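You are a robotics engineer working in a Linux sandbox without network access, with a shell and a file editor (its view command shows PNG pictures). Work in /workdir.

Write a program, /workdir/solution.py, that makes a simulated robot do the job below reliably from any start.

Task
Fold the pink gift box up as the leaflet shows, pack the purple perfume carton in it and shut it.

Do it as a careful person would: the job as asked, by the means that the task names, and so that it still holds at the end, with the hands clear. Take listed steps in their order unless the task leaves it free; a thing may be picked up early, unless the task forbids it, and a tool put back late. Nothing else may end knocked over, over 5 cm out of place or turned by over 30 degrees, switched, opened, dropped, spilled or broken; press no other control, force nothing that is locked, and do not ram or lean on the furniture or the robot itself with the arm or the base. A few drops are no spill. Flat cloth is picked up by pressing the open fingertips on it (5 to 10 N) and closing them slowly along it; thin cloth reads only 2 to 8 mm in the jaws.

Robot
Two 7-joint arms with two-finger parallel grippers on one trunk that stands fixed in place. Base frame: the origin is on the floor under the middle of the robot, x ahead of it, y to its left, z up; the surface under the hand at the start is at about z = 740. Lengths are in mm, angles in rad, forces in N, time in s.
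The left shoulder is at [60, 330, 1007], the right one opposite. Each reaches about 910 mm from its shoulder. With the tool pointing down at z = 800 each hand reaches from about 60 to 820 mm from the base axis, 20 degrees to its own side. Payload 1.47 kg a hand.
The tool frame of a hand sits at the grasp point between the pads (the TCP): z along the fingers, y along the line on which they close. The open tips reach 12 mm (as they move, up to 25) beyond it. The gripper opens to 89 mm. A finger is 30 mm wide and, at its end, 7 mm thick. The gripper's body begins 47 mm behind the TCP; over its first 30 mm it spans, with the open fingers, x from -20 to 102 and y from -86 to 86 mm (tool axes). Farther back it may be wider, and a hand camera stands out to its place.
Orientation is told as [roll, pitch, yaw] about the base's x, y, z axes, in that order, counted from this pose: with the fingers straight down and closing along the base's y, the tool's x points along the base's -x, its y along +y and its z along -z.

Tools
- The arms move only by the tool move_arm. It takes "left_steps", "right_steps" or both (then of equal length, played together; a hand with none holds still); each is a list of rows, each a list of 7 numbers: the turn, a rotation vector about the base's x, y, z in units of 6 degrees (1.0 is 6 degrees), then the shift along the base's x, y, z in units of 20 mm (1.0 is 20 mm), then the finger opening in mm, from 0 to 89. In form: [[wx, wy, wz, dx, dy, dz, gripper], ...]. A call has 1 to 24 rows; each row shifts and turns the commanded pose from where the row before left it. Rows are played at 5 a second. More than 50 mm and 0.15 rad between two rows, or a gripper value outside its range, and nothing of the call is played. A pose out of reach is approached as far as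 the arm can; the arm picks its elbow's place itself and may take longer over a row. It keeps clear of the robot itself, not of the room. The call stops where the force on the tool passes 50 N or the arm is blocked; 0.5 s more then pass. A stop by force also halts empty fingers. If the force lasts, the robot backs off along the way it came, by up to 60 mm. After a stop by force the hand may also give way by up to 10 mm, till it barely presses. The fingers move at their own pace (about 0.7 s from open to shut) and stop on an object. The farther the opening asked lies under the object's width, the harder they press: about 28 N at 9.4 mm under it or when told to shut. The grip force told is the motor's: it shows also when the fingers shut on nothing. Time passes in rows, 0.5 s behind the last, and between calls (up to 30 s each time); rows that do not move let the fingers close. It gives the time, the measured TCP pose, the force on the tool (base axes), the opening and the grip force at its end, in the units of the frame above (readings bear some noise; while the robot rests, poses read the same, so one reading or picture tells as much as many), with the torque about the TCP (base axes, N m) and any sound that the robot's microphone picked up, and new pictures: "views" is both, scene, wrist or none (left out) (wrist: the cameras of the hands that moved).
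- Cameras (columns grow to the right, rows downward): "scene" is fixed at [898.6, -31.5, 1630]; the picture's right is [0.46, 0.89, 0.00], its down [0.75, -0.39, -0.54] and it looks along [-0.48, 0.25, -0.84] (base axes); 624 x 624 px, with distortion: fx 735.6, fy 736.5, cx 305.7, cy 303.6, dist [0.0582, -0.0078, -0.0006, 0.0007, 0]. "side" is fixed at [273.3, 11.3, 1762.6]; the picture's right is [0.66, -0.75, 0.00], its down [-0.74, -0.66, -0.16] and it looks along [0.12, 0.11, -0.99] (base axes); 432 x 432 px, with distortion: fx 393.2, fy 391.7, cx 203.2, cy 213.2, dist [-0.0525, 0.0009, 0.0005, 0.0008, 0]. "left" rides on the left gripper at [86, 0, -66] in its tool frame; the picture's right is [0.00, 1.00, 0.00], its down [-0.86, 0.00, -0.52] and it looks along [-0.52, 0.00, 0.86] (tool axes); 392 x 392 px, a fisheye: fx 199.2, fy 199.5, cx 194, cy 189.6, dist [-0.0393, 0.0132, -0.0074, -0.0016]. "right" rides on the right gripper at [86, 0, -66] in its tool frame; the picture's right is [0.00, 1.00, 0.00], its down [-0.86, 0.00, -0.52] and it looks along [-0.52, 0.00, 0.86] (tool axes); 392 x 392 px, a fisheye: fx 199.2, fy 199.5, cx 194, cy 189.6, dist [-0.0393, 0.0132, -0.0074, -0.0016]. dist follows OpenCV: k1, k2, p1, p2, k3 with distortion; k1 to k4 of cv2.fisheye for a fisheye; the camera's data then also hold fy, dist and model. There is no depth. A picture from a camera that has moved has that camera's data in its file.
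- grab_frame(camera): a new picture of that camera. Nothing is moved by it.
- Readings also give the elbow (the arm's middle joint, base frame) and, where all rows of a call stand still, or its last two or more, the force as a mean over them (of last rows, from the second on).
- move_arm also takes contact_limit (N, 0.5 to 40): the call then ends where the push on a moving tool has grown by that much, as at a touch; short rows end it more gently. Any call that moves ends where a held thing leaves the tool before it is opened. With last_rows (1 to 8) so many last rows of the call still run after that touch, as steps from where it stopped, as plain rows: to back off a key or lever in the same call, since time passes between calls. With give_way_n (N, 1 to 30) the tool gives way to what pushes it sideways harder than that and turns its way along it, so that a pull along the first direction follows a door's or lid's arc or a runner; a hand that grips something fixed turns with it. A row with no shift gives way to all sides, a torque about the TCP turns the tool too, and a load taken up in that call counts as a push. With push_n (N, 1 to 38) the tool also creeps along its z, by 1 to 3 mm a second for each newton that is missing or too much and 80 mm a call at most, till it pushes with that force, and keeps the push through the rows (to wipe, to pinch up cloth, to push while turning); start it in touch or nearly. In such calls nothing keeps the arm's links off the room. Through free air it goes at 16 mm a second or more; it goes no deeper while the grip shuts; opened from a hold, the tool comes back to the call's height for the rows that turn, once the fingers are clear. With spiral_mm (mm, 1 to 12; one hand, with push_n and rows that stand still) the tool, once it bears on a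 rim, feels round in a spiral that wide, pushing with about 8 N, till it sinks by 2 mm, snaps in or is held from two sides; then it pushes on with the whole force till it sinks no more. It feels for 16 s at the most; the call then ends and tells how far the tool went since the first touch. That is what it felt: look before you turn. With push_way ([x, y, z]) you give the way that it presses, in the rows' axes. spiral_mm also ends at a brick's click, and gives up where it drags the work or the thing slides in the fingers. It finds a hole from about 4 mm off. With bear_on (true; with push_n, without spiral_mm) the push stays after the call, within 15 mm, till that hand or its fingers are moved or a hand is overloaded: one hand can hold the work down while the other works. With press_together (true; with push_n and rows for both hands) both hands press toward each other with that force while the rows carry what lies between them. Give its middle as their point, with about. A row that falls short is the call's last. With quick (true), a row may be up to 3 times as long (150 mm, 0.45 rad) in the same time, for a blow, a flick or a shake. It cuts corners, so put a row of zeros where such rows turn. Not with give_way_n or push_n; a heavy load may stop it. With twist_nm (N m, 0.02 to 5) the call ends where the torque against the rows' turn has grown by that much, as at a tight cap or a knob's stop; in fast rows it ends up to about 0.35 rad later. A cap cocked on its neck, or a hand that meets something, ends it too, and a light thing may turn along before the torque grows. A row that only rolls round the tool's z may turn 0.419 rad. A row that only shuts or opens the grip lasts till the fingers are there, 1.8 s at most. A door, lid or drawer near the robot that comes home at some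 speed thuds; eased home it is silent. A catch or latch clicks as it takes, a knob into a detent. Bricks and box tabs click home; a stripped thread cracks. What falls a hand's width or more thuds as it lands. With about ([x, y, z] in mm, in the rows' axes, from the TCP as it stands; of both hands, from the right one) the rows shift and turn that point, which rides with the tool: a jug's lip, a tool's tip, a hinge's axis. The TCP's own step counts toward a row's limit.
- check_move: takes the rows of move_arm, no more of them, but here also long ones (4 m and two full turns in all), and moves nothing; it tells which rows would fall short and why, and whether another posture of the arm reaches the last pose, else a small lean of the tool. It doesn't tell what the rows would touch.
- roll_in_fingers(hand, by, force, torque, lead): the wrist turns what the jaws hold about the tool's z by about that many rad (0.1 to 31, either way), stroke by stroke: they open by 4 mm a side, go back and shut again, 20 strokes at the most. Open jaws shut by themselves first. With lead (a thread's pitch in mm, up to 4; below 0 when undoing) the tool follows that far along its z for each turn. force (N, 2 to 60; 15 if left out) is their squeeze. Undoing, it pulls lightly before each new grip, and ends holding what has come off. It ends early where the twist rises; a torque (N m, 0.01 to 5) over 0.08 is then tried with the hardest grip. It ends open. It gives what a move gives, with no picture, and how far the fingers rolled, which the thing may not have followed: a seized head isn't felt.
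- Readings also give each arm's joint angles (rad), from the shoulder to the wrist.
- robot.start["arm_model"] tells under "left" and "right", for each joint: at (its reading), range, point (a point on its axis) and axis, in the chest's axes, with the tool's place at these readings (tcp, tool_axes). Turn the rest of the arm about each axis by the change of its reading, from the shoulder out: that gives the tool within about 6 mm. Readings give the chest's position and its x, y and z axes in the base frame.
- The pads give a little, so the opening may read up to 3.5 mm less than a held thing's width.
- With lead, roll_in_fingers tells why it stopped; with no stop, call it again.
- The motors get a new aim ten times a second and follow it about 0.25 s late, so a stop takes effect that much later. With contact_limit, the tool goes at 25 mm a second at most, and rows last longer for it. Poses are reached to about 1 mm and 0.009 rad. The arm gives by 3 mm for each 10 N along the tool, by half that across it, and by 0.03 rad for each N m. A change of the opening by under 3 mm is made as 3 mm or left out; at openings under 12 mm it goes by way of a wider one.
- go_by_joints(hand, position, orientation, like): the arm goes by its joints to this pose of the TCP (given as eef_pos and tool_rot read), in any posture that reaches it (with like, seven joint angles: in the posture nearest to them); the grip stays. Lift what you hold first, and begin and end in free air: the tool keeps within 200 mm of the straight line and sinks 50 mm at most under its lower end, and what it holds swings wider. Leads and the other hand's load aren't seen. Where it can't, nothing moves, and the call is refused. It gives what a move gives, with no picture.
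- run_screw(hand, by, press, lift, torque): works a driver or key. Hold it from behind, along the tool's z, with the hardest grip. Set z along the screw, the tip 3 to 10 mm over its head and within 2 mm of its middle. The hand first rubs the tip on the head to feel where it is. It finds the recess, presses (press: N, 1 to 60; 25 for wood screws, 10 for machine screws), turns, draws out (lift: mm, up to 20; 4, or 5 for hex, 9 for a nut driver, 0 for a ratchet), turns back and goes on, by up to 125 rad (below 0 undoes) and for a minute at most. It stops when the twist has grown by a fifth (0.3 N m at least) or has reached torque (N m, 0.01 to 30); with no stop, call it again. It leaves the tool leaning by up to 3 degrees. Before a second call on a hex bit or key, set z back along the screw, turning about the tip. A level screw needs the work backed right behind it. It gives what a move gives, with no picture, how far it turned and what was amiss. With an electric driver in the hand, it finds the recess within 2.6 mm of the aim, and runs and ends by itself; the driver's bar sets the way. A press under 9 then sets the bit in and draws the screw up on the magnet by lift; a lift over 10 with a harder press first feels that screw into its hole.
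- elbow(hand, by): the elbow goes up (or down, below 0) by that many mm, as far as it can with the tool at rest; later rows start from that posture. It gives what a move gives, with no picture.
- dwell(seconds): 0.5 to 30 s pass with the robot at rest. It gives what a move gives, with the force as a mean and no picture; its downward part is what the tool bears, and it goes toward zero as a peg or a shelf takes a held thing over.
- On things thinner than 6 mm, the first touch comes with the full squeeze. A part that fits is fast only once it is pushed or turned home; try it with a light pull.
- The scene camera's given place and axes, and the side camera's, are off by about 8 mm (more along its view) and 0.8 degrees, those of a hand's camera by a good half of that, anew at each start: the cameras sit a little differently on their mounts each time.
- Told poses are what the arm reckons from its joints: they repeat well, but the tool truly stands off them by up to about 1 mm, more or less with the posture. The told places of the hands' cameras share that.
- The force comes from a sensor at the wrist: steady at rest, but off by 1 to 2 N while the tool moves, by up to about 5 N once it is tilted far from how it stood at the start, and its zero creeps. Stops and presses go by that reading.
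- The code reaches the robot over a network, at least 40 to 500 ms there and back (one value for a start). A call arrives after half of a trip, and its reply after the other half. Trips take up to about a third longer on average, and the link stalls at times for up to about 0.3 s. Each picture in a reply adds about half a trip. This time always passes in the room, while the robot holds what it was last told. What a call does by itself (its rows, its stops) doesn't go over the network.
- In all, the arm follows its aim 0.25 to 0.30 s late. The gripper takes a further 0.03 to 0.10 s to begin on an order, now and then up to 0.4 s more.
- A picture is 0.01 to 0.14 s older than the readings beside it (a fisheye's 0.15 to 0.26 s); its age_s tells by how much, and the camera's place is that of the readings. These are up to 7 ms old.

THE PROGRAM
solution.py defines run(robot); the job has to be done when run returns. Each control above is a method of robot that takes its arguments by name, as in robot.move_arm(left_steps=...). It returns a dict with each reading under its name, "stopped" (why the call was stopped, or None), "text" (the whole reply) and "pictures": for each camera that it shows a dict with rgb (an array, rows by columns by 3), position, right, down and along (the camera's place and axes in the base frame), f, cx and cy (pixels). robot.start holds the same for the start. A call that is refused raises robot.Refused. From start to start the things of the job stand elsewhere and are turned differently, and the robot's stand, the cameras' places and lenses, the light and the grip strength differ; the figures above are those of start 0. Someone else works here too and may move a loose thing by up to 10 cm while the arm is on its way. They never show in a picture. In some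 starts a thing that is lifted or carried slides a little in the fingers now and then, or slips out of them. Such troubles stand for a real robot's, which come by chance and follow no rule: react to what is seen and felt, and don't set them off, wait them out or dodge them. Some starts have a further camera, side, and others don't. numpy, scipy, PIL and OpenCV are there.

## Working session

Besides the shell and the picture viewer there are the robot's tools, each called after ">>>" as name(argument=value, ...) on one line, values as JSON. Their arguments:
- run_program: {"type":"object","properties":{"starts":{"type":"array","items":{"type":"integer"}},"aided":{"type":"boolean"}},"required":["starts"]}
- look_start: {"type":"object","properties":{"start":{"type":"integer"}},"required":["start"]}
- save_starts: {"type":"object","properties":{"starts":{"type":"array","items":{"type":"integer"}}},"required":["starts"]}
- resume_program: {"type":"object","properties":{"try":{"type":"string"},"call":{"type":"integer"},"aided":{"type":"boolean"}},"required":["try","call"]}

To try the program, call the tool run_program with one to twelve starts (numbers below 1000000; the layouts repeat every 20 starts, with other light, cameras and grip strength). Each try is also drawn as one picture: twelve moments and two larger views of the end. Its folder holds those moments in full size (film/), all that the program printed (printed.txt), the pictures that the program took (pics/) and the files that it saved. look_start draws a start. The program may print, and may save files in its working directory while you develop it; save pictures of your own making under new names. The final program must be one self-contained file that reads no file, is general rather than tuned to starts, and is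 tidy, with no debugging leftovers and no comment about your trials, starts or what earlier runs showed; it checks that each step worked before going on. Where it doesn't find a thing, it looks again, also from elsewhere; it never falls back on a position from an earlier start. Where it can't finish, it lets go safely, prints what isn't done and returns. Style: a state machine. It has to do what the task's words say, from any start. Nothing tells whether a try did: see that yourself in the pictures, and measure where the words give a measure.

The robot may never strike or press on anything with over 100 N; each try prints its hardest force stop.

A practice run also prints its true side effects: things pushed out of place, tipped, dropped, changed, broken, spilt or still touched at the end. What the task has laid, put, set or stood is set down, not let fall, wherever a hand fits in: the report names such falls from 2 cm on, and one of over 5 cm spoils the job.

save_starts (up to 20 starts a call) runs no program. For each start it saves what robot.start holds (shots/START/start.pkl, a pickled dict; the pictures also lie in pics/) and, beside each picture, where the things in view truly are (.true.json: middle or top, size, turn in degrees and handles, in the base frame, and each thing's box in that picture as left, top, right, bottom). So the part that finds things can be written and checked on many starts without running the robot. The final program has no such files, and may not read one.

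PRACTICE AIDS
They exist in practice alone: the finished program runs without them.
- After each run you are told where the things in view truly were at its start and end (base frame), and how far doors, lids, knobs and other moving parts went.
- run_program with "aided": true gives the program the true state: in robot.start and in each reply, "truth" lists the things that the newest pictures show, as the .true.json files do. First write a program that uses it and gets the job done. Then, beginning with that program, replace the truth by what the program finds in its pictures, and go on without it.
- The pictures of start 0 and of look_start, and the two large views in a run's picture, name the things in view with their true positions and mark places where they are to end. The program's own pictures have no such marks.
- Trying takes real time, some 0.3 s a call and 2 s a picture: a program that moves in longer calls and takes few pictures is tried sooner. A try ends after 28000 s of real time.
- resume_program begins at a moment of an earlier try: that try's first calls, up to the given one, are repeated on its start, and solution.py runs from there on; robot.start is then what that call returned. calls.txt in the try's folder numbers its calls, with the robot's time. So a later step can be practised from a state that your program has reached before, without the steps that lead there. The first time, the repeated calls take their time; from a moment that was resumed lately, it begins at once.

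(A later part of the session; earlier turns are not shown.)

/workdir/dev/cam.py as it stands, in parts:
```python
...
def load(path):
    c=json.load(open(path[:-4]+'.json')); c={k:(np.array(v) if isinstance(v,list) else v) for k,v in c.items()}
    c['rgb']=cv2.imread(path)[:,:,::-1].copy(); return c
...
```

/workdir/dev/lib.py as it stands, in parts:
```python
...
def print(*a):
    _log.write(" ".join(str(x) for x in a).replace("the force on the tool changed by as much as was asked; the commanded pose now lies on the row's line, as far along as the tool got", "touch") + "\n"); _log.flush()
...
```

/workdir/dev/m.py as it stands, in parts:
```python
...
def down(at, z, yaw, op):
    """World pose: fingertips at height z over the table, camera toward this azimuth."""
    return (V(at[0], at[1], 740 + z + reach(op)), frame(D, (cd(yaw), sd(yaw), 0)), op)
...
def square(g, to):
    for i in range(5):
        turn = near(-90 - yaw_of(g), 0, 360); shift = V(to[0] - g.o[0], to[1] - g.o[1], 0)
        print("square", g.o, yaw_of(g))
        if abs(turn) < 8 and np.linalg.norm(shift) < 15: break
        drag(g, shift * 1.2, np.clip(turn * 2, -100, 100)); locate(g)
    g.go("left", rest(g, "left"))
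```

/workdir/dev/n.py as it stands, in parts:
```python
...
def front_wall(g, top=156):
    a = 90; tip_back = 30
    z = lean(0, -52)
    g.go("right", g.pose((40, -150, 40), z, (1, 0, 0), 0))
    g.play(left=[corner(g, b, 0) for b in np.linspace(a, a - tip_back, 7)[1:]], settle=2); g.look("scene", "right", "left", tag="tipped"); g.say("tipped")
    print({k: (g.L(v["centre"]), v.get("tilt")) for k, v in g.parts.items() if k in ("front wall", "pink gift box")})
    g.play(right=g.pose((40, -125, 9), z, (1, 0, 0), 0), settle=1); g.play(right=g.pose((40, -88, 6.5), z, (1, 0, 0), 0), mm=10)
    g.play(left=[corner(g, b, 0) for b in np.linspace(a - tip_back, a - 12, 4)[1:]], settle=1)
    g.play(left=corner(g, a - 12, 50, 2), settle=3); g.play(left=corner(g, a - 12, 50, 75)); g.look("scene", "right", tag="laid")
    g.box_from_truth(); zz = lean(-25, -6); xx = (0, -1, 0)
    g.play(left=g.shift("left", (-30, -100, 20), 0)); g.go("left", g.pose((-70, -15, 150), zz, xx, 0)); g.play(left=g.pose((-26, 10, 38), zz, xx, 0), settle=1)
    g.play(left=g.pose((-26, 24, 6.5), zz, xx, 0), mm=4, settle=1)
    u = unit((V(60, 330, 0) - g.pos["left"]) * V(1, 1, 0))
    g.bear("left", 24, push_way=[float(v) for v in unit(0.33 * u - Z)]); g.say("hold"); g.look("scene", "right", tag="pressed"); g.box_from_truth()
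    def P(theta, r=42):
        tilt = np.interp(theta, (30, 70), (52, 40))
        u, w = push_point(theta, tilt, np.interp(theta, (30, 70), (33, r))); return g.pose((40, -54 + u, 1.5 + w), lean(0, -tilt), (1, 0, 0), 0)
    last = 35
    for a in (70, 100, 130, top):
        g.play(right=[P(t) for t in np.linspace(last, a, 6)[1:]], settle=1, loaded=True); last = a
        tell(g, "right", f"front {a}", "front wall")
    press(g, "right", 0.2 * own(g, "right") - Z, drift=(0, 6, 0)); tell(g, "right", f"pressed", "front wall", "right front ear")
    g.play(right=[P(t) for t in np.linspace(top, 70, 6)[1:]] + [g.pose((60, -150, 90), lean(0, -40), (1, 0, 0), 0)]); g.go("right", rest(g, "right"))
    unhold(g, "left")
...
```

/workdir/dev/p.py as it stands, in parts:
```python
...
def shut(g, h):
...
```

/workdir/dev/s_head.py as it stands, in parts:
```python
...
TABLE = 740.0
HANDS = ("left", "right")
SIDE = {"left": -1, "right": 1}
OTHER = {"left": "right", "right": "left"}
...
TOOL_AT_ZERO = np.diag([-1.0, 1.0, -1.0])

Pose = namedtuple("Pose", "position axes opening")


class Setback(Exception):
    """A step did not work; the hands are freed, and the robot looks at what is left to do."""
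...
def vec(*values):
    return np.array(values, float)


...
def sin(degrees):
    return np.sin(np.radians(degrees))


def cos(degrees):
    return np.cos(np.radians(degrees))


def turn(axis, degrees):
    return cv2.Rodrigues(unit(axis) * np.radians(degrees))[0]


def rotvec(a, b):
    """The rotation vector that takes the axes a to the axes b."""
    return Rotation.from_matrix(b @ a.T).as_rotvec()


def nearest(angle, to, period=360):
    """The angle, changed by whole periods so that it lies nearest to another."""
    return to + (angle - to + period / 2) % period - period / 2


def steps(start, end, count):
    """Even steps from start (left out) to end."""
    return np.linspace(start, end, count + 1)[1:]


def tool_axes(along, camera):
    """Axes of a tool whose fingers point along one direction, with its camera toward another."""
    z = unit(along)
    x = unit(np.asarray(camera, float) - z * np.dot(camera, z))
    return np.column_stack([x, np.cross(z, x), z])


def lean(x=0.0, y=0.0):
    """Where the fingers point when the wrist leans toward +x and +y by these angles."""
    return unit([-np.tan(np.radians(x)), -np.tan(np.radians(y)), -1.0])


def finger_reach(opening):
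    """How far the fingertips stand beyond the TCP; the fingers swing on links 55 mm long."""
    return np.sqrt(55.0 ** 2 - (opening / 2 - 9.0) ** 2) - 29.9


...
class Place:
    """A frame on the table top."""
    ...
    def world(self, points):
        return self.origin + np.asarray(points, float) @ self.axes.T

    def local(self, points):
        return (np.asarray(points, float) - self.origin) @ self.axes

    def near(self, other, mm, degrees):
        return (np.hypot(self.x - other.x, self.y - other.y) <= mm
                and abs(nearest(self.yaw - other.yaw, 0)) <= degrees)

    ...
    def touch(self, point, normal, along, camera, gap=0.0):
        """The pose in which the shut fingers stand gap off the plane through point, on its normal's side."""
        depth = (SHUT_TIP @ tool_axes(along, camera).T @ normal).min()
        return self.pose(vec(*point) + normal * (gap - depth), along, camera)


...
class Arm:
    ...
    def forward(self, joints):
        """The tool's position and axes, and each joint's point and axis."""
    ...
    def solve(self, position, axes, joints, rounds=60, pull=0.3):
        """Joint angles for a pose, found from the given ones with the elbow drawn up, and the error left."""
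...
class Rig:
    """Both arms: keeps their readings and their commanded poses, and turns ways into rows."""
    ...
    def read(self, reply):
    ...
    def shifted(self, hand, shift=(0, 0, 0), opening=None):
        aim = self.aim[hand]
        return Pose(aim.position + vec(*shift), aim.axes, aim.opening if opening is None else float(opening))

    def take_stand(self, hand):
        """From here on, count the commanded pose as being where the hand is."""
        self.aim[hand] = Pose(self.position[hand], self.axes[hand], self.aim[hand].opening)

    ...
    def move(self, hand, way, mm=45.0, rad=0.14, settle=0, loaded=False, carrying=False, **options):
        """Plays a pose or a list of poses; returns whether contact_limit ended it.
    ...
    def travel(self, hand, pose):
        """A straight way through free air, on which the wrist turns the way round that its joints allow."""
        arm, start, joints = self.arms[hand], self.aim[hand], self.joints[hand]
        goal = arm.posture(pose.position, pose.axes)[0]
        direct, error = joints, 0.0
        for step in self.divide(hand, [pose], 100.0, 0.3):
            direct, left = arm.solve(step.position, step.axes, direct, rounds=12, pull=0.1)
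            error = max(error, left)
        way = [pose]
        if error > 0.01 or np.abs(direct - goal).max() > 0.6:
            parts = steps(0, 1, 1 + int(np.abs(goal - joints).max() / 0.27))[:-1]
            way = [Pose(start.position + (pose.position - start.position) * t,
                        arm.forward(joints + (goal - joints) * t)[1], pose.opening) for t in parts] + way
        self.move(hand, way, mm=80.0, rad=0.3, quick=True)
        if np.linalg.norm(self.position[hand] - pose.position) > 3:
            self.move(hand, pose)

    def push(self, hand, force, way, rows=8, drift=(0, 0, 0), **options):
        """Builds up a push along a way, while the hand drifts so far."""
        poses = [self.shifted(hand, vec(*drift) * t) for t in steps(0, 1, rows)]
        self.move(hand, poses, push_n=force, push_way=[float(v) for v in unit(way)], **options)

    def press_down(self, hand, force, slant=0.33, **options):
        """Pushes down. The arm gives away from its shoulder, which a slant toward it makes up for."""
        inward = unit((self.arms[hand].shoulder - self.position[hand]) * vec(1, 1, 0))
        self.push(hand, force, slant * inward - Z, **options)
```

```bash
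cd /workdir; dev/lg 4 | cut -c1-190; ls -la --time-style=full-iso runs/06[2-5]*/log.txt runs/06[2-5]*/views.pkl
```

```text
/workdir/runs/062_start0/
rest left None [331. 441. 940.] [-64. -44.  35. 148.  25.  72. 134.] [  11.  161. 1247.] [391.0, 222.0, 741.0] -70.0 [378.0, -50.0, 758.0] 3
rest right None [331.   2. 940.] [  32.   -8.   18.  126.    3.   62. -132.] [  59. -312. 1304.] [391.0, 222.0, 741.0] -70.0 [378.0, -50.0, 758.0] 4
front left None [439. 238. 920.] [  20.  -14.   -6.  135.   -2.   59. -165.] [  45.  342. 1304.] [391.0, 222.0, 741.0] -70.0 [378.0, -50.0, 758.0] 15
in left None [438. 239. 850.] [ 12.  -8.   1. 142.   0.  45. -77.] [  71.  326. 1304.] [391.0, 222.0, 741.0] -70.0 [378.0, -50.0, 758.0] 18
far left None [438. 239. 920.] [  4. -14.   9. 136.   3.  58.  11.] [  37.  323. 1304.] [391.0, 222.0, 741.0] -70.0 [378.0, -50.0, 758.0] 22
out left None [438. 239. 851.] [ -5.  -8.  18. 142.   3.  46. 101.] [  70.  314. 1304.] [391.0, 222.0, 741.0] -70.0 [378.0, -50.0, 758.0] 26
lean left None [438. 314. 890.] [-11. -10.  -1. 139.  29.  60.  61.] [  61.  331. 1305.] [391.0, 222.0, 741.0] -70.0 [378.0, -50.0, 758.0] 29
front right None [392. 169. 919.] [  41.   28.   21.   85.  -10.   69. -117.] [ 185. -198. 1242.] [391.0, 222.0, 741.0] -70.0 [378.0, -50.0, 758.0] 35
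in right None [392. 170. 851.] [ 53.  30.   5.  92.  -3.  58. -32.] [ 173. -175. 1235.] [391.0, 222.0, 741.0] -70.0 [378.0, -50.0, 758.0] 39
far right None [392. 170. 920.] [63. 27. -8. 85.  4. 68. 54.] [ 147. -175. 1246.] [391.0, 222.0, 741.0] -70.0 [378.0, -50.0, 758.0] 43
out right None [393. 170. 850.] [ 75.  32. -23.  91.  14.  59. 137.] [ 131. -146. 1230.] [391.0, 222.0, 741.0] -70.0 [378.0, -50.0, 758.0] 46
lean right None [392.  95. 890.] [ 67.   6. -21. 127.  34.  34. 111.] [ 106. -266. 1294.] [391.0, 222.0, 741.0] -70.0 [378.0, -50.0, 758.0] 50
['stopped', 'text', 'taken', 'truth', 'pictures']
/workdir/runs/062_start12/
rest left None [436. 466. 940.] [-24. -13.   4. 131.   1.  62. 159.] [  48.  320. 1304.] [496.0, 246.0, 741.0] -108.0 [542.0, -98.0, 758.0] 3
rest right None [437.  26. 940.] [   9.   12.   37.  106.   -8.   65. -131.] [ 153. -283. 1286.] [496.0, 246.0, 741.0] -108.0 [542.0, -98.0, 758.0] 3
front left None [544. 230. 920.] [   6.    6.    6.  114.   -1.   61. -168.] [ 141.  316. 1293.] [496.0, 246.0, 741.0] -108.0 [542.0, -98.0, 758.0] 9
in left None [544. 231. 850.] [ 10.  11.   1. 119.   0.  50. -79.] [ 167.  309. 1284.] [496.0, 246.0, 741.0] -108.0 [542.0, -98.0, 758.0] 11
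far left None [544. 230. 920.] [ 16.   6.  -4. 114.   0.  60.  12.] [ 140.  311. 1293.] [496.0, 246.0, 741.0] -108.0 [542.0, -98.0, 758.0] 14
out left None [544. 231. 850.] [ 21.  11. -10. 119.   2.  50. 100.] [ 164.  300. 1284.] [496.0, 246.0, 741.0] -108.0 [542.0, -98.0, 758.0] 16
lean left None [544. 306. 889.] [  4.   9. -13. 117.  31.  62.  64.] [ 157.  335. 1288.] [496.0, 246.0, 741.0] -108.0 [542.0, -98.0, 758.0] 19
front right None [452. 124. 920.] [  21.   31.   37.   85.  -19.   70. -119.] [ 222. -233. 1237.] [496.0, 246.0, 741.0] -108.0 [542.0, -98.0, 758.0] 25
in right None [452. 125. 850.] [ 33.  32.  20.  91. -12.  59. -33.] [ 214. -208. 1230.] [496.0, 246.0, 741.0] -108.0 [542.0, -98.0, 758.0] 27
far right None [452. 124. 920.] [44. 26.  6. 86. -3. 68. 51.] [ 183. -203. 1247.] [496.0, 246.0, 741.0] -108.0 [542.0, -98.0, 758.0] 30
out right None [452. 124. 851.] [ 55.  30.  -7.  92.   5.  59. 136.] [ 175. -177. 1235.] [496.0, 246.0, 741.0] -108.0 [542.0, -98.0, 758.0] 33
lean right None [452.  49. 890.] [ 40.   8.  -2. 122.  32.  39. 105.] [ 132. -272. 1290.] [496.0, 246.0, 741.0] -108.0 [542.0, -98.0, 758.0] 36
['stopped', 'text', 'taken', 'truth', 'pictures']
/workdir/runs/062_start21/
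rest left None [369. 300. 940.] [  31.  -34.  -22.  146.  -13.   67. -162.] [ -37.  411. 1277.] [429.0, 80.0, 741.0] 27.0 [372.0, -172.0, 758.0] 3
rest right None [ 369. -140.  940.] [  81.  -29.  -43.  137.  -22.   66. -130.] [  78. -444. 1282.] [429.0, 80.0, 741.0] 27.0 [372.0, -172.0, 758.0] 3
front left None [406. 124. 920.] [  43.  -11.  -11.  133.   -3.   59. -147.] [  62.  342. 1304.] [429.0, 80.0, 741.0] 27.0 [372.0, -172.0, 758.0] 7
in left None [406. 124. 851.] [ 35.  -5.  -4. 139.  -0.  46. -59.] [  84.  318. 1303.] [429.0, 80.0, 741.0] 27.0 [372.0, -172.0, 758.0] 10
far left None [407. 125. 920.] [ 28. -11.   3. 133.   1.  58.  30.] [  54.  330. 1305.] [429.0, 80.0, 741.0] 27.0 [372.0, -172.0, 758.0] 13
out left None [405. 125. 849.] [ 20.  -5.  10. 139.   1.  46. 119.] [  81.  312. 1303.] [429.0, 80.0, 741.0] 27.0 [372.0, -172.0, 758.0] 16
lean left None [407. 200. 891.] [ 20. -18. -12. 148.  28.  50.  80.] [  22.  356. 1301.] [429.0, 80.0, 741.0] 27.0 [372.0, -172.0, 758.0] 19
front right None [406. 125. 920.] [  82.   24.  -36.   94.   15.   67. -137.] [ 112. -177. 1257.] [429.0, 80.0, 741.0] 27.0 [372.0, -172.0, 758.0] 36
in right None [407. 125. 850.] [ 92.  34. -48.  98.  29.  61. -56.] [  91. -136. 1230.] [429.0, 80.0, 741.0] 27.0 [372.0, -172.0, 758.0] 40
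far right None [406. 125. 920.] [103.  39. -68.  92.  37.  75.  30.] [  61. -124. 1222.] [429.0, 80.0, 741.0] 27.0 [372.0, -172.0, 758.0] 43
out right None [407. 124. 850.] [107.  54. -76.  96.  55.  75. 110.] [  38.  -80. 1167.] [429.0, 80.0, 741.0] 27.0 [372.0, -172.0, 758.0] 47
lean right None [406.  50. 890.] [123.  36. -92. 126.  70.  62.  85.] [   9. -157. 1244.] [429.0, 80.0, 741.0] 27.0 [372.0, -172.0, 758.0] 49
['stopped', 'text', 'taken', 'truth', 'pictures']
/workdir/runs/062_start35/
rest left None [304. 171. 940.] [  24.  -36.    8.  149.    5.   67. -152.] [ -63.  378. 1274.] [364.0, -49.0, 741.0] -97.0 [442.0, -322.0, 758.0] 7
rest right None [ 304. -269.  941.] [  33.  -48.  -16.  154.  -12.   73. -154.] [ -85. -442. 1241.] [364.0, -49.0, 741.0] -97.0 [442.0, -322.0, 758.0] 7
front left None [414. -55. 920.] [  30.   12.   19.  106.   -5.   63. -129.] [ 147.  260. 1283.] [364.0, -49.0, 741.0] -97.0 [442.0, -322.0, 758.0] 10
in left None [414. -55. 851.] [ 37.  16.  11. 113.  -4.  51. -40.] [ 157.  243. 1274.] [364.0, -49.0, 741.0] -97.0 [442.0, -322.0, 758.0] 12
far left None [414. -55. 920.] [ 45.  11.   3. 107.  -0.  62.  47.] [ 135.  252. 1284.] [364.0, -49.0, 741.0] -97.0 [442.0, -322.0, 758.0] 15
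out left None [413. -55. 850.] [ 52.  16.  -5. 113.   2.  51. 136.] [ 144.  230. 1275.] [364.0, -49.0, 741.0] -97.0 [442.0, -322.0, 758.0] 17
lean left None [414.  20. 889.] [ 41.  -5.  -7. 137.  34.  38.  99.] [  86.  316. 1303.] [364.0, -49.0, 741.0] -97.0 [442.0, -322.0, 758.0] 19
front right None [414. -55. 920.] [  45.   -3.   -7.  124.   -0.   58. -142.] [  91. -308. 1302.] [364.0, -49.0, 741.0] -97.0 [442.0, -322.0, 758.0] 26
in right None [414. -55. 850.] [ 43.   3.  -5. 130.   0.  47. -52.] [ 113. -287. 1297.] [364.0, -49.0, 741.0] -97.0 [442.0, -322.0, 758.0] 29
far right None [414. -55. 920.] [ 41.  -3.  -3. 124.  -0.  59.  38.] [  92. -306. 1302.] [364.0, -49.0, 741.0] -97.0 [442.0, -322.0, 758.0] 31
out right None [414. -55. 850.] [ 40.   3.  -2. 130.   0.  47. 128.] [ 114. -288. 1297.] [364.0, -49.0, 741.0] -97.0 [442.0, -322.0, 758.0] 35
lean right None [ 413. -130.  890.] [ 38. -14. -19. 145.  28.  44.  89.] [  51. -359. 1303.] [364.0, -49.0, 741.0] -97.0 [442.0, -322.0, 758.0] 37
['stopped', 'text', 'taken', 'truth', 'pictures']
-rw-r--r-- 1 agent agent    1766 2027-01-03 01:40:34.495073520 +0000 runs/062_start0/log.txt
-rw-r--r-- 1 agent agent 5584283 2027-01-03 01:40:34.495073520 +0000 runs/062_start0/views.pkl
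-rw-r--r-- 1 agent agent    1777 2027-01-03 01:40:20.384764998 +0000 runs/062_start12/log.txt
-rw-r--r-- 1 agent agent 5584163 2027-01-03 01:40:20.384764998 +0000 runs/062_start12/views.pkl
-rw-r--r-- 1 agent agent    1770 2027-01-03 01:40:35.908765565 +0000 runs/062_start21/log.txt
-rw-r--r-- 1 agent agent 5584101 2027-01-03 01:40:35.908765565 +0000 runs/062_start21/views.pkl
-rw-r--r-- 1 agent agent    1798 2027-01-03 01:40:21.021090373 +0000 runs/062_start35/log.txt
-rw-r--r-- 1 agent agent 5584147 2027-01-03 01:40:21.021090373 +0000 runs/062_start35/views.pkl
```

```bash
cd /workdir; python3 - <<'E'
import pickle,cv2,numpy as np
rows=[]
for s in (0,12,21,35):
    v=pickle.load(open(f'runs/062_start{s}/views.pkl','rb'))
    rows.append(np.hstack([v[i]['pic']['rgb'] for i in (0,2,3,9,11)]))
cv2.imwrite('/tmp/a.jpg',np.vstack(rows)[:,:,::-1],[1,92])
print({k:(type(x).__name__) for k,x in v[0]['pic'].items()})
E
```

```text
{'position': 'ndarray', 'right': 'ndarray', 'down': 'ndarray', 'along': 'ndarray', 'f': 'float', 'cx': 'float', 'cy': 'float', 'fy': 'float', 'dist': 'ndarray', 'model': 'str', 'age_s': 'float', 'rgb': 'ndarray'}
```

View /tmp/a.jpg

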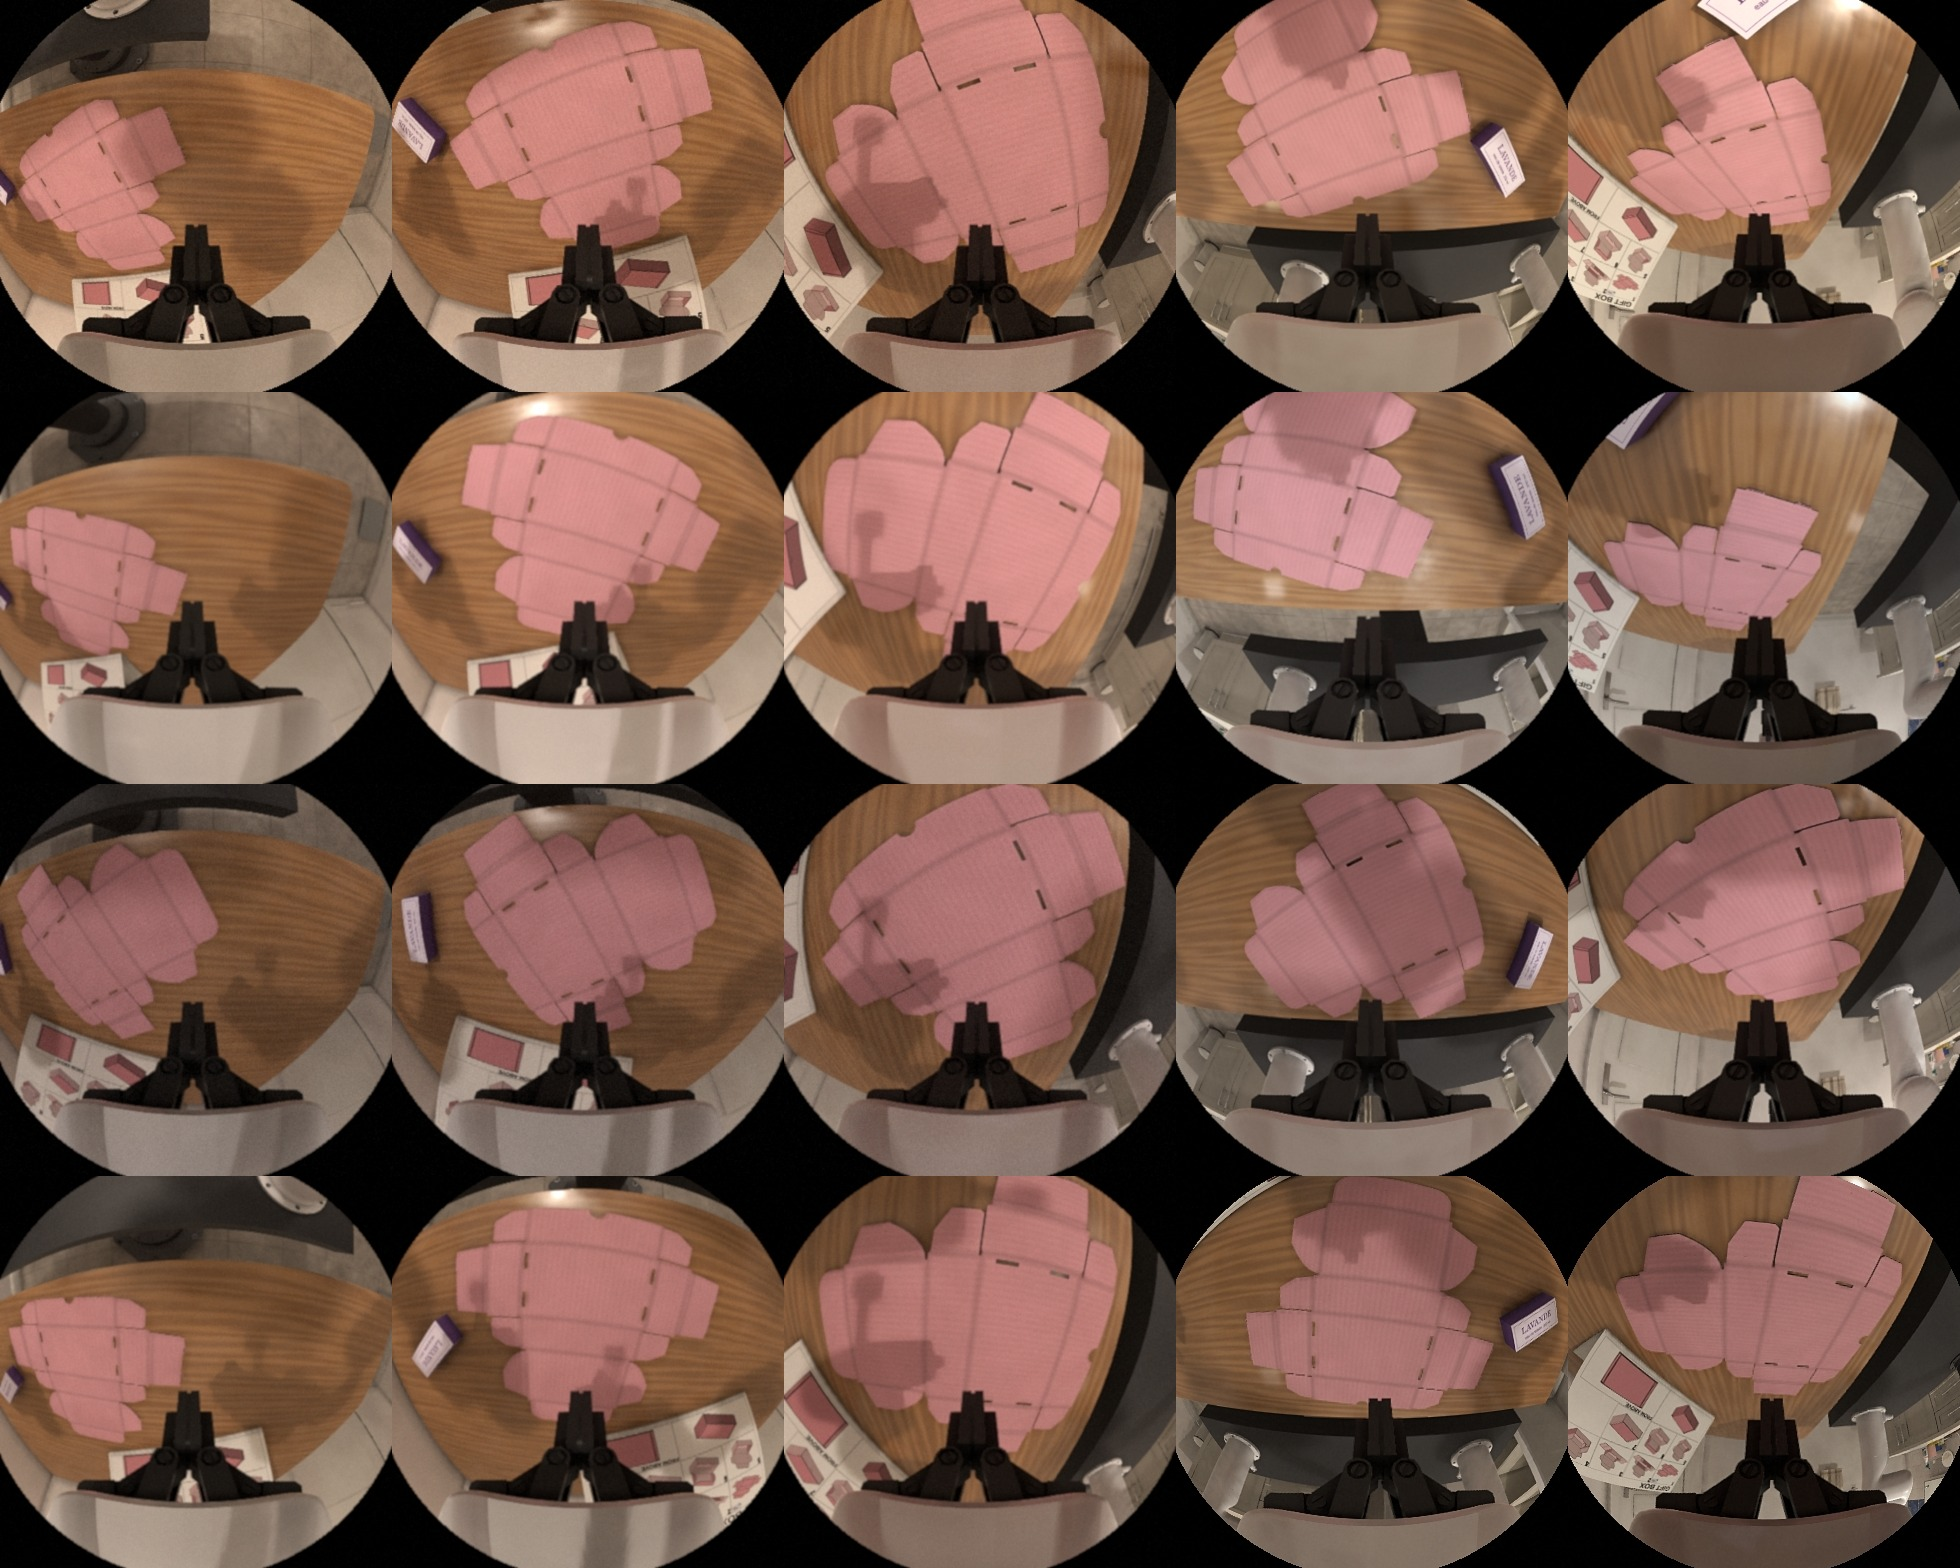

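```bash
cd /workdir; cat > dev/s_job.py <<'E'


# ---------------------------------------------------------------------------------------------- poses at the box

def rest_pose(box, hand):
    """Clear of the box, with all of it in the hand camera's view."""
    stand = Place(np.clip(box.x, 450, 520), np.clip(box.y, 20, 230), -90)
    return stand.pose((SIDE[hand] * 220, -60, 200), -Z, -Y)


def pad_pose(box, point, outward, camera, opening=42, tilt=8):
    """Open fingers that lean outward, with the tip of the outer one's pad at point."""
    along = -Z * cos(tilt) - outward * sin(tilt)
    outer = np.sign(tool_axes(along, camera)[:, 1] @ outward)
    return box.pose(point, along, camera, opening, offset=(0, outer * opening / 2, 0), floor=-1.5)


def under_tuck(box, x, z):
    return box.pose((x, 228, z), lean(x=-50), -Y)


def behind_tuck(box, angle):
    """The left fingers behind the tuck flap, when back wall, lid and flap stand at this angle."""
    y, z = 172 * vec(cos(angle), sin(angle)) + 17 * vec(sin(angle), -cos(angle))
    return box.pose((-62, HALF_WIDTH + y, HINGE + z), lean(x=-50), -Y)


def lid_corner(box, angle, opening=0, back=0):
    """The left fingers round the lid's far corner, when back wall and lid stand at this angle."""
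    up = vec(0, cos(angle), sin(angle))
    along = X * cos(40) - up * sin(40)
    tip = vec(-62, HALF_WIDTH, HINGE) + up * 146 - along * back
    return box.pose(tip, along, -X * sin(40) - up * cos(40), opening)


def on_back_wall(box, angle, gap=0):
    normal = vec(0, sin(angle), -cos(angle))
    point = vec(30, 51 + 48 * cos(angle), HINGE + 48 * sin(angle))
    return box.touch(point, normal, lean(5, 12), X, CARD / 2 + gap)


def on_front_wall(box, angle):
    """The right fingers on the outside of the front wall; only what lies within the wall's height touches it."""
    tilt, radius = np.interp(angle, (30, 70), (52, 40)), np.interp(angle, (30, 70), (33, 42))
    up, inward = vec(-cos(angle), sin(angle)), vec(sin(angle), cos(angle))
    back = np.linspace(0, 40, 81)
    across = np.interp(back, (0, 7), (4.5, 10.5))
    outline = np.vstack([np.outer(-back, (sin(tilt), -cos(tilt))) + np.outer(s * across, (cos(tilt), sin(tilt)))
                         for s in (-1, 1)])
    depth = (outline[outline @ up + radius <= WALL] @ inward).max()
    y, z = up * radius - inward * (CARD / 2 + depth)
    return box.pose((40, y - HALF_WIDTH, HINGE + z), lean(y=-tilt), X)


def on_ear(box, s, end, angle, gap=0, shift=(0, 0, 0)):
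    """Shut fingers on the outside of an ear: s is its side, end is -1 at the front wall and 1 at the back."""
    up, inward = vec(0, end * cos(88), sin(88)), vec(0, -end * sin(88), cos(88))
    outward, normal = X * s * cos(angle) + inward * sin(angle), X * s * sin(angle) - inward * cos(angle)
    if end < 0:
        along = lean(s * np.interp(angle, (-60, -20, 30, 90), (25, 42, 42, 35)),
                     np.interp(angle, (-60, 0, 60, 150), (-14, -8, -6, 2)))
    else:
        along = lean(s * np.interp(angle, (-60, -20, 30, 80, 130), (38, 45, 50, 50, 35)),
                     np.interp(angle, (-60, 0, 50, 90, 150), (20, 10, 0, -10, -17)))
    point = vec(s * 90, end * HALF_WIDTH, HINGE) + up * 16 + outward * 33 + vec(*shift)
    return box.touch(point, normal, along, -Y, CARD / 2 + gap)


def scoop_pose(box, s, x, z, slope, opening):
    """Fingers that point inward and down by slope, with the lower one's tip at (x, z) on side s."""
    along, normal = vec(-s * cos(slope), 0, -sin(slope)), vec(-s * sin(slope), 0, cos(slope))
    tip = vec(s * x, -18, z) + normal * opening / 2 - along * 3.9
    return box.pose(tip, along * cos(15) + Y * sin(15), Y, opening)


def round_inner_wall(box, s, wall, slope, opening=8, radius=24, below=4):
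    """Fingers loosely round an inner wall that stands at slope, while its outer wall stands at wall."""
    x = HALF_LENGTH + 59 * cos(wall) + radius * cos(slope) + below * sin(slope)
    z = HINGE + 59 * sin(wall) + radius * sin(slope) - below * cos(slope)
    return scoop_pose(box, s, x, z, slope, opening)


def fork_pose(box, s, x, z, opening=0, tilt=0):
    """Fingers astride a side wall, with the inner one's pad at (x, z) on side s."""
    tip = vec(s * x, 0, z) + vec(s * cos(tilt), 0, -sin(tilt)) * opening / 2
    return box.pose(tip, lean(x=s * tilt), -Y, opening)


def on_wing(box, s, angle, lid, gap=0, shift=(0, 0, 0)):
    """Shut fingers on the outside of a lid wing; lid counts from upright toward shut."""
    up, inward = vec(0, -sin(lid), cos(lid)), vec(0, -cos(lid), -sin(lid))
    outward, normal = X * s * cos(angle) + inward * sin(angle), X * s * sin(angle) - inward * cos(angle)
    along = lean(s * np.interp(angle, (90, 180), (60, 52)), np.interp(angle, (0, 60, 120, 180), (20, 0, -28, -42)))
    point = vec(s * 82, HALF_WIDTH, HINGE + WALL) + up * 48 + outward * 31 + vec(*shift)
    return box.touch(point, normal, along, X * s, CARD / 2 + gap)


def on_lid(lid, short_of_edge, off=CARD / 2):
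    """(y, z) of a point on the outside of the lid."""
    radius = LID - short_of_edge
    return vec(HALF_WIDTH - radius * sin(lid) + off * cos(lid), HINGE + WALL + radius * cos(lid) + off * sin(lid))


def on_tuck(lid, tuck, radius, off=CARD / 2):
    """(y, z) of a point on the outside of the tuck flap."""
    angle = lid + tuck
    return on_lid(lid, 0, 0) + radius * vec(-sin(angle), cos(angle)) + off * vec(cos(angle), sin(angle))


def round_tuck(box, lid, tuck, opening=0, radius=12):
    angle = lid + tuck
    return box.pose((-25, *on_tuck(lid, tuck, radius, 0)), vec(0, sin(angle), -cos(angle)), -X, opening)


def rear_finger(box, point, pitch, opening):
    """The left hand over the lid, with the tip of its rear finger at point (y, z)."""
    middle = point - opening / 2 * vec(cos(pitch), sin(pitch))
    along = vec(0, sin(pitch), -cos(pitch)) * cos(6) + X * sin(6)
    return box.pose((15, *middle), along, -X, opening, offset=(15, 0, 0))


def astride_edge(box, lid, tuck, further):
    """The rear finger on the lid and the front one on the tuck flap, both set further back by so much."""
    rear = on_lid(lid, 38)
    span = rear - on_tuck(lid, tuck, 27)
    return rear_finger(box, rear + vec(further, 0), np.degrees(np.arctan2(span[1], span[0])), np.linalg.norm(span))


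def behind_back_wall(box, shift=(0, 0, 0)):
    return box.touch(vec(18, 53.5, 40) + vec(*shift), Y, lean(45, 10), Y)


def over_carton(place, height, opening):
    """The fingers on either long side of a carton at this place."""
    return place.pose((0, 0, height), -Z, X, opening)


# Where and how a finger holds the base down: spot, the fingers' direction, the camera's side, force.
Hold = namedtuple("Hold", "spot along camera force")
HOLD_BACK_WALL = Hold((25, 76), lean(-20, 20), X, 32)
HOLD_BASE = Hold((10, -5), lean(30, -35), X, 25)
HOLD_FROM_LEFT = Hold((-26, 24), lean(-25, -6), -Y, 24)


def hold_pose(box, hold, height, shift=(0, 0, 0)):
    return box.pose(vec(*hold.spot, 0) + vec(*shift), hold.along, hold.camera, floor=height)


# ---------------------------------------------------------------------------------------------- the job

class Job:
    """The state machine. Each state first checks its own goal against what was last seen.

    If the goal is met, it names the next state. If not, it acts and names none: the hands then go to rest,
    look at the box, and the same state is entered again.
    """

    TRIES = 4

    def __init__(self, robot):
        self.rig = Rig(robot)
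        self.eyes = Eyes(robot, self.rig)
        self.box = self.work = self.carton = None
        self.folds = dict.fromkeys(FLAPS, 0.0)
        self.unsure = set()
        self.locked = set()
        self.calibrated = False
        self.states = {
            "find the things": self.find_things,
            "clear the carton away": self.clear_carton,
            "turn the blank": self.turn_blank,
            "crease the back wall": self.crease_back,
            "raise the lid": self.raise_lid,
            "move to the work place": self.move_blank,
            "fold the back wall": self.fold_back_wall,
            "fold the front wall": self.fold_front_wall,
            "fold the right ears": lambda: self.fold_ears("right", "fold the left ears"),
            "fold the left ears": lambda: self.fold_ears("left", "fold the left side"),
            "fold the left side": lambda: self.fold_side("left", "fold the right side"),
            "fold the right side": lambda: self.fold_side("right", "fold the right wing"),
            "fold the right wing": lambda: self.fold_wing("right", "fold the left wing"),
            "fold the left wing": lambda: self.fold_wing("left", "fold the tuck flap"),
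            "fold the tuck flap": self.fold_tuck,
            "pack the carton": self.pack_carton,
            "shut the lid": self.shut_lid,
        }

    def run(self, state="find the things"):
        tries = Counter()
        while state != "done":
            try:
                following = self.states[state]()
            except Setback as setback:
                print(f"{state}: {setback}")
                self.free_hands()
                following = None
            if following:
                state = following
                continue
            tries[state] += 1
            if tries[state] > self.TRIES or not self.take_stock():
                left = list(self.states)
                print("Not done: " + ", ".join(left[left.index(state):]) + ".")
                return
        print("Done: the box is folded up, packed and shut.")

    # ------------------------------------------------------------------------------------------ looking

    def expect(self, folds):
        """Notes flaps that are about to be moved, with the angles at which they should come to rest."""
        self.folds.update(folds)
        self.unsure.update(folds)

    def look(self):
        """Brings the box's place and folds up to date from both hand cameras, from where they are."""
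        seen = self.eyes.fit_box([self.eyes.view(hand) for hand in HANDS], self.box, self.folds, self.unsure)
        if seen is None:
            raise Setback("the box is not to be made out")
        self.box, self.folds = seen
        self.unsure = set()

    def confirm(self):
        """Looks whether the box is still where the hand that has just taken hold of it took it to be."""
        planned = self.box
        self.look()
        if not self.box.near(planned, 9, 6):
            raise Setback("the box has moved")

    def take_stock(self):
        """Rests both hands and looks at the box, if need be from elsewhere; returns whether it was seen."""
        if self.box is None:
            return True
        for shift in ((0, 0, 0), (-40, 40, 60), (30, -50, 60)):
            try:
                for hand in HANDS:
                    self.rest(hand, shift)
                self.look()
                return True
            except Setback as setback:
                print(f"looking at the box: {setback}")
                self.free_hands()
        return False

    def seek_carton(self):
        """Finds the carton from where the hands are, or else from above the table's right half."""
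        self.carton = self.eyes.find_carton([self.eyes.view(hand) for hand in HANDS])
        for x, y in ((470, -170), (400, -260), (540, -80)):
            if self.carton is not None:
                return
            self.rig.travel("right", Place(x, y, 120).pose((0, 0, 230), -Z, X, 70))
            self.carton = self.eyes.find_carton([self.eyes.view("right")])
        if self.carton is None:
            raise Setback("the carton is not to be seen")

    # ------------------------------------------------------------------------------------------ hands

    def by(self, hand, shift, opening=None):
        """The commanded pose, shifted along the box's axes."""
        return self.rig.shifted(hand, self.box.axes @ vec(*shift), opening)

    def rest(self, hand, shift=(0, 0, 0)):
        pose = rest_pose(self.box, hand)
        self.rig.travel(hand, pose._replace(position=pose.position + vec(*shift)))
        self.rig.raise_elbow(hand)

    def withdraw(self, hand, up=12, back=130):
        """Lifts the fingers off and draws them back along their own direction."""
        rig = self.rig
        rig.move(hand, [rig.shifted(hand, Z * up), rig.shifted(hand, Z * up - rig.aim[hand].axes[:, 2] * back)])

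    def free_hands(self):
        """Lets go of everything and lifts the hands clear, after a step that went wrong."""
        rig = self.rig
        for hand in sorted(HANDS, key=lambda hand: -rig.tip(hand)[2]):
            try:
                if rig.width[hand] > 1.5:
                    rig.move(hand, rig.shifted(hand, opening=min(89, round(rig.width[hand]) + 28)), settle=3)
                if rig.tip(hand)[2] < TABLE + 180:
                    self.withdraw(hand, back=90)
                    rig.move(hand, rig.shifted(hand, Z * max(0.0, TABLE + 170 - rig.tip(hand)[2])))
            except Setback as setback:
                print(f"freeing the {hand} hand: {setback}")

    def hold(self, hand, hold):
        """Sets a finger on the card and keeps pressing on it, then checks where the box is."""
        rig, box = self.rig, self.box
        rig.travel(hand, hold_pose(box, hold, 0, -hold.along * 130))
        rig.move(hand, hold_pose(box, hold, 0, -hold.along * 45 + Z * 25))
        way = [hold_pose(box, hold, 30), hold_pose(box, hold, CARD + 3)]
        if rig.move(hand, way, mm=10, contact_limit=12) and rig.tip(hand)[2] > TABLE + 22:
            raise Setback("the finger met something above the base")
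        rig.press_down(hand, hold.force, bear_on=True)
        self.confirm()

    def pinch(self, hand, pose):
        self.rig.move(hand, pose, settle=4)
        if not 1.8 < self.rig.width[hand] < 5.5:
            raise Setback(f"the {hand} fingers hold {self.rig.width[hand]:.1f} mm instead of one layer of card")

    def pinch_lid(self):
        angle = self.folds["back"]
        self.rig.travel("left", lid_corner(self.box, angle, 60, back=70))
        self.rig.move("left", lid_corner(self.box, angle, 60, back=4), mm=20, settle=1)
        self.pinch("left", lid_corner(self.box, angle))
        return angle

    def swing_lid(self, start, end, **options):
        count = 1 + int(abs(end - start) / 6)
        self.rig.move("left", [lid_corner(self.box, angle) for angle in steps(start, end, count)], settle=1, **options)

    def release_lid(self, angle):
        self.rig.move("left", lid_corner(self.box, angle, 50, back=2), settle=3)
        self.rig.move("left", lid_corner(self.box, angle, 50, back=75))

    def clamp(self, hand):
        """Holds the box by its front wall, then checks where it is."""
        s = SIDE[hand]
        along = lean(x=s * 15)

        def pose(back, opening):
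            return self.box.pose(vec(s * 28, -HALF_WIDTH, 32) - along * back, along, X * s, opening)

        self.rig.travel(hand, pose(110, 30))
        self.rig.move(hand, pose(40, 30))
        if self.rig.move(hand, pose(0, 30), mm=10, contact_limit=8):
            raise Setback("the fingers met something above the front wall")
        self.pinch(hand, pose(0, 0))
        self.confirm()

    def unclamp(self, hand):
        self.rig.move(hand, self.rig.shifted(hand, opening=30), settle=2)
        self.withdraw(hand, up=0, back=110)

    def peel(self, hand, edge, outward, camera, radius, first_push, strokes):
        """Lifts a flat edge by friction: a pad presses against it and follows its arc. Returns the angle reached."""
        rig, box = self.rig, self.box

        def pose(height):
            return pad_pose(box, vec(*edge, height) + outward * 7, outward, camera)

        def spoke(angle):
            return box.axes @ (outward * cos(angle) + Z * sin(angle))

        rig.travel(hand, pose(70))
        rig.move(hand, pose(8), settle=2)
        free = rig.force[hand]
        rig.move(hand, pose(-0.3), mm=4, settle=2, loaded=True)
        rig.push(hand, first_push, -spoke(0), rows=16)
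        reached = 0
        for angle, rows, force in strokes:
            way = [rig.shifted(hand, radius * (spoke(a) - spoke(reached))) for a in steps(reached, angle, rows)]
            rig.move(hand, way, push_n=force, push_way=[float(v) for v in -spoke((reached + angle) / 2)])
            if np.linalg.norm(rig.force[hand] - free) < 2:
                break
            reached = angle
        return reached

    def pick_carton(self):
        """Takes the carton by its long sides and lifts it just off the table; returns the place it had."""
        rig = self.rig

        def grasp_place():
            return Place(self.carton.x, self.carton.y, nearest(self.carton.yaw, 60, 180))

        for _ in range(3):
            place = grasp_place()
            rig.travel("right", over_carton(place, 130, 78))
            self.seek_carton()
            if grasp_place().near(place, 25, 25) and np.linalg.norm(rig.tip("right")[:2] - place.origin[:2]) < 10:
                break
        else:
            raise Setback("the carton is not where it was seen")
        place = grasp_place()
        rig.move("right", over_carton(place, 48, 78), mm=25)
        if rig.move("right", over_carton(place, GRIP_HEIGHT, 78), mm=10, contact_limit=6):
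            raise Setback("the fingers came down on the carton")
        closing = over_carton(place, GRIP_HEIGHT, 50)
        rig.move("right", closing._replace(opening=60.0))
        rig.move("right", closing._replace(opening=GRIP), settle=3)
        if abs(rig.width["right"] - CARTON[1]) > 2.5:
            raise Setback(f"the fingers hold {rig.width['right']:.0f} mm instead of the carton")
        self.carry_carton([over_carton(place, GRIP_HEIGHT + 10, GRIP)], mm=5)
        return place

    def carry_carton(self, way, mm=25):
        """Carries the carton along a way. If the arm is stopped with it, it is set down there."""
        try:
            self.rig.move("right", way, mm=mm, settle=1, carrying=True)
        except Setback:
            if self.rig.width["right"] > GRIP + 1.5:
                self.set_carton_down()
            raise
        if self.rig.width["right"] < GRIP + 1.5:
            raise Setback("the carton has slipped out")

    def set_carton_down(self):
        rig = self.rig
        drop = rig.tip("right")[2] - TABLE - GRIP_HEIGHT + 4
        rig.move("right", rig.shifted("right", -Z * drop), mm=3, contact_limit=4)
        rig.move("right", rig.shifted("right", opening=60), settle=2)

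    # ------------------------------------------------------------------------------------------ states

    def find_things(self):
        """Finds the blank, then learns from several views of it how the hand cameras really sit."""
        rig, eyes = self.rig, self.eyes
        if self.calibrated:
            self.seek_carton()
            return "clear the carton away"
        self.box = eyes.find_blank([eyes.view(camera) for camera in ("scene", *HANDS)])
        if self.box is None:
            for hand in HANDS:
                rig.travel(hand, rest_pose(Place(450, 100, -90), hand))
                rig.move(hand, rig.shifted(hand, np.random.uniform(0, 70, 3)))
            raise Setback("the blank is not to be seen")
        self.work = self.work or Place(np.clip(self.box.x + 40, 450, 500), 140, -90)
        views, middle = [], self.box.world((0, 50, 0))
        for hand in HANDS:
            s, shoulder = SIDE[hand], rig.arms[hand].shoulder
            out = (middle - shoulder) * vec(1, 1, 0)
            stand = Place(*(shoulder + out * min(1.0, 600 / np.linalg.norm(out)))[:2], -90)
            aside = Place(500, np.clip(stand.y + s * 330, -230, 520), -90)
            rig.travel(OTHER[hand], aside.pose((0, -60, 220), -Z, -Y))
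            for camera, height in ((-Y, 180), (-s * X, 110), (Y, 180), (s * X, 110)):
                rig.travel(hand, stand.pose((0, 0, height), -Z, camera))
                views.append(eyes.view(hand))
            rig.move(hand, rig.shifted(hand, Z * 90))
            self.rest(hand)
        box = eyes.calibrate(views, self.box)
        if box is None:
            raise Setback("the views of the blank do not agree")
        self.box, self.calibrated = box, True

    def clear_carton(self):
        """Sets the carton aside where it lies in the way of the right hand's work."""
        self.seek_carton()
        carton = self.carton
        spread = (CARTON[0] * abs(sin(carton.yaw)) + CARTON[1] * abs(cos(carton.yaw))) / 2
        if carton.y + spread < self.work.y - 330:
            return "turn the blank"
        blank_side = self.box.world([(204.6, -50, 0), (204.6, 50, 0), (126.7, 190, 0), (82, 258, 0)])[:, 1].min()
        place = self.pick_carton()
        aside = Place(min(place.x, self.work.x), min(self.work.y - 345, blank_side - 15) - spread, place.yaw)
        self.carry_carton([over_carton(aside, GRIP_HEIGHT + 10, GRIP)])
        self.set_carton_down()
        self.withdraw("right", up=0)

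    def workable(self, box):
        """Whether the arms reach all that the first folds need, with the blank at this place."""
        left = (hold_pose(box, HOLD_BACK_WALL, 6), under_tuck(box, -160, 120), under_tuck(box, -105, 6),
                behind_tuck(box, 40), behind_tuck(box, 118), lid_corner(box, 48, 60, back=70))
        right = (pad_pose(box, (30, -114, 0), -Y, X), hold_pose(box, HOLD_BASE, 6))
        return (-125 < nearest(box.yaw, -90) < -30 and all(map(self.rig.arms["left"].reaches, left))
                and all(map(self.rig.arms["right"].reaches, right)))

    def turn_blank(self):
        """Slides and turns the flat blank under two fingertips until both arms can work on it."""
        rig, box = self.rig, self.box
        if self.folds["back"] > 6 or self.workable(box):
            return "crease the back wall"
        yaw = nearest(box.yaw, -90)
        goal_yaw = np.clip(yaw, -85, -50)
        outline = vec((204.6, 50, 0), (204.6, -50, 0), (82, 258, 0), (-82, 258, 0), (-204.6, 50, 0))
        growth = (outline @ turn(Z, goal_yaw)[0]).max() - (outline @ box.axes[0]).max()
        goal_x = max(box.x - max(growth, 0) - 30, self.work.x - 100)
        shift = 1.2 * vec(goal_x - box.x, np.clip(self.work.y - box.y, -40, 40), 0)
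        spin = np.clip(2 * (goal_yaw - yaw), -100, 100)          # the card follows about half of the hand's turn
        azimuth = nearest(yaw + 90 + spin / 2, -100, 180) - spin / 2

        def pose(part, height, sway=0):
            at = box.origin + shift * part + Y * sway
            return Place(at[0], at[1], azimuth + spin * part).pose((0, 0, height), -Z, X, 89, floor=-10)

        rig.travel("left", pose(0, 90))
        rig.move("left", pose(0, 7), settle=1)
        rig.push("left", 12, -Z, rows=6)
        legs = max(1, int(np.ceil(abs(spin) / 9)))
        for first in range(1, legs + 1, 4):                      # swaying keeps the card sliding, so it turns easily
            height = rig.tip("left")[2] - TABLE
            way = [pose(leg / legs, height, 0 if leg == legs else -20 * (-1) ** leg)
                   for leg in range(first, min(first + 4, legs + 1))]
            rig.move("left", way, mm=8, push_n=12)
        self.withdraw("left", back=90)
        self.box = Place(box.x + shift[0] / 1.2, box.y + shift[1] / 1.2, yaw + 0.45 * spin)

    def crease_back(self):
        """Holds the back wall down and lifts the front edge, which sets a slight fold between them."""
        if self.folds["back"] > 6:
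            return "raise the lid"
        self.hold("left", HOLD_BACK_WALL)
        self.expect({"back": 11})
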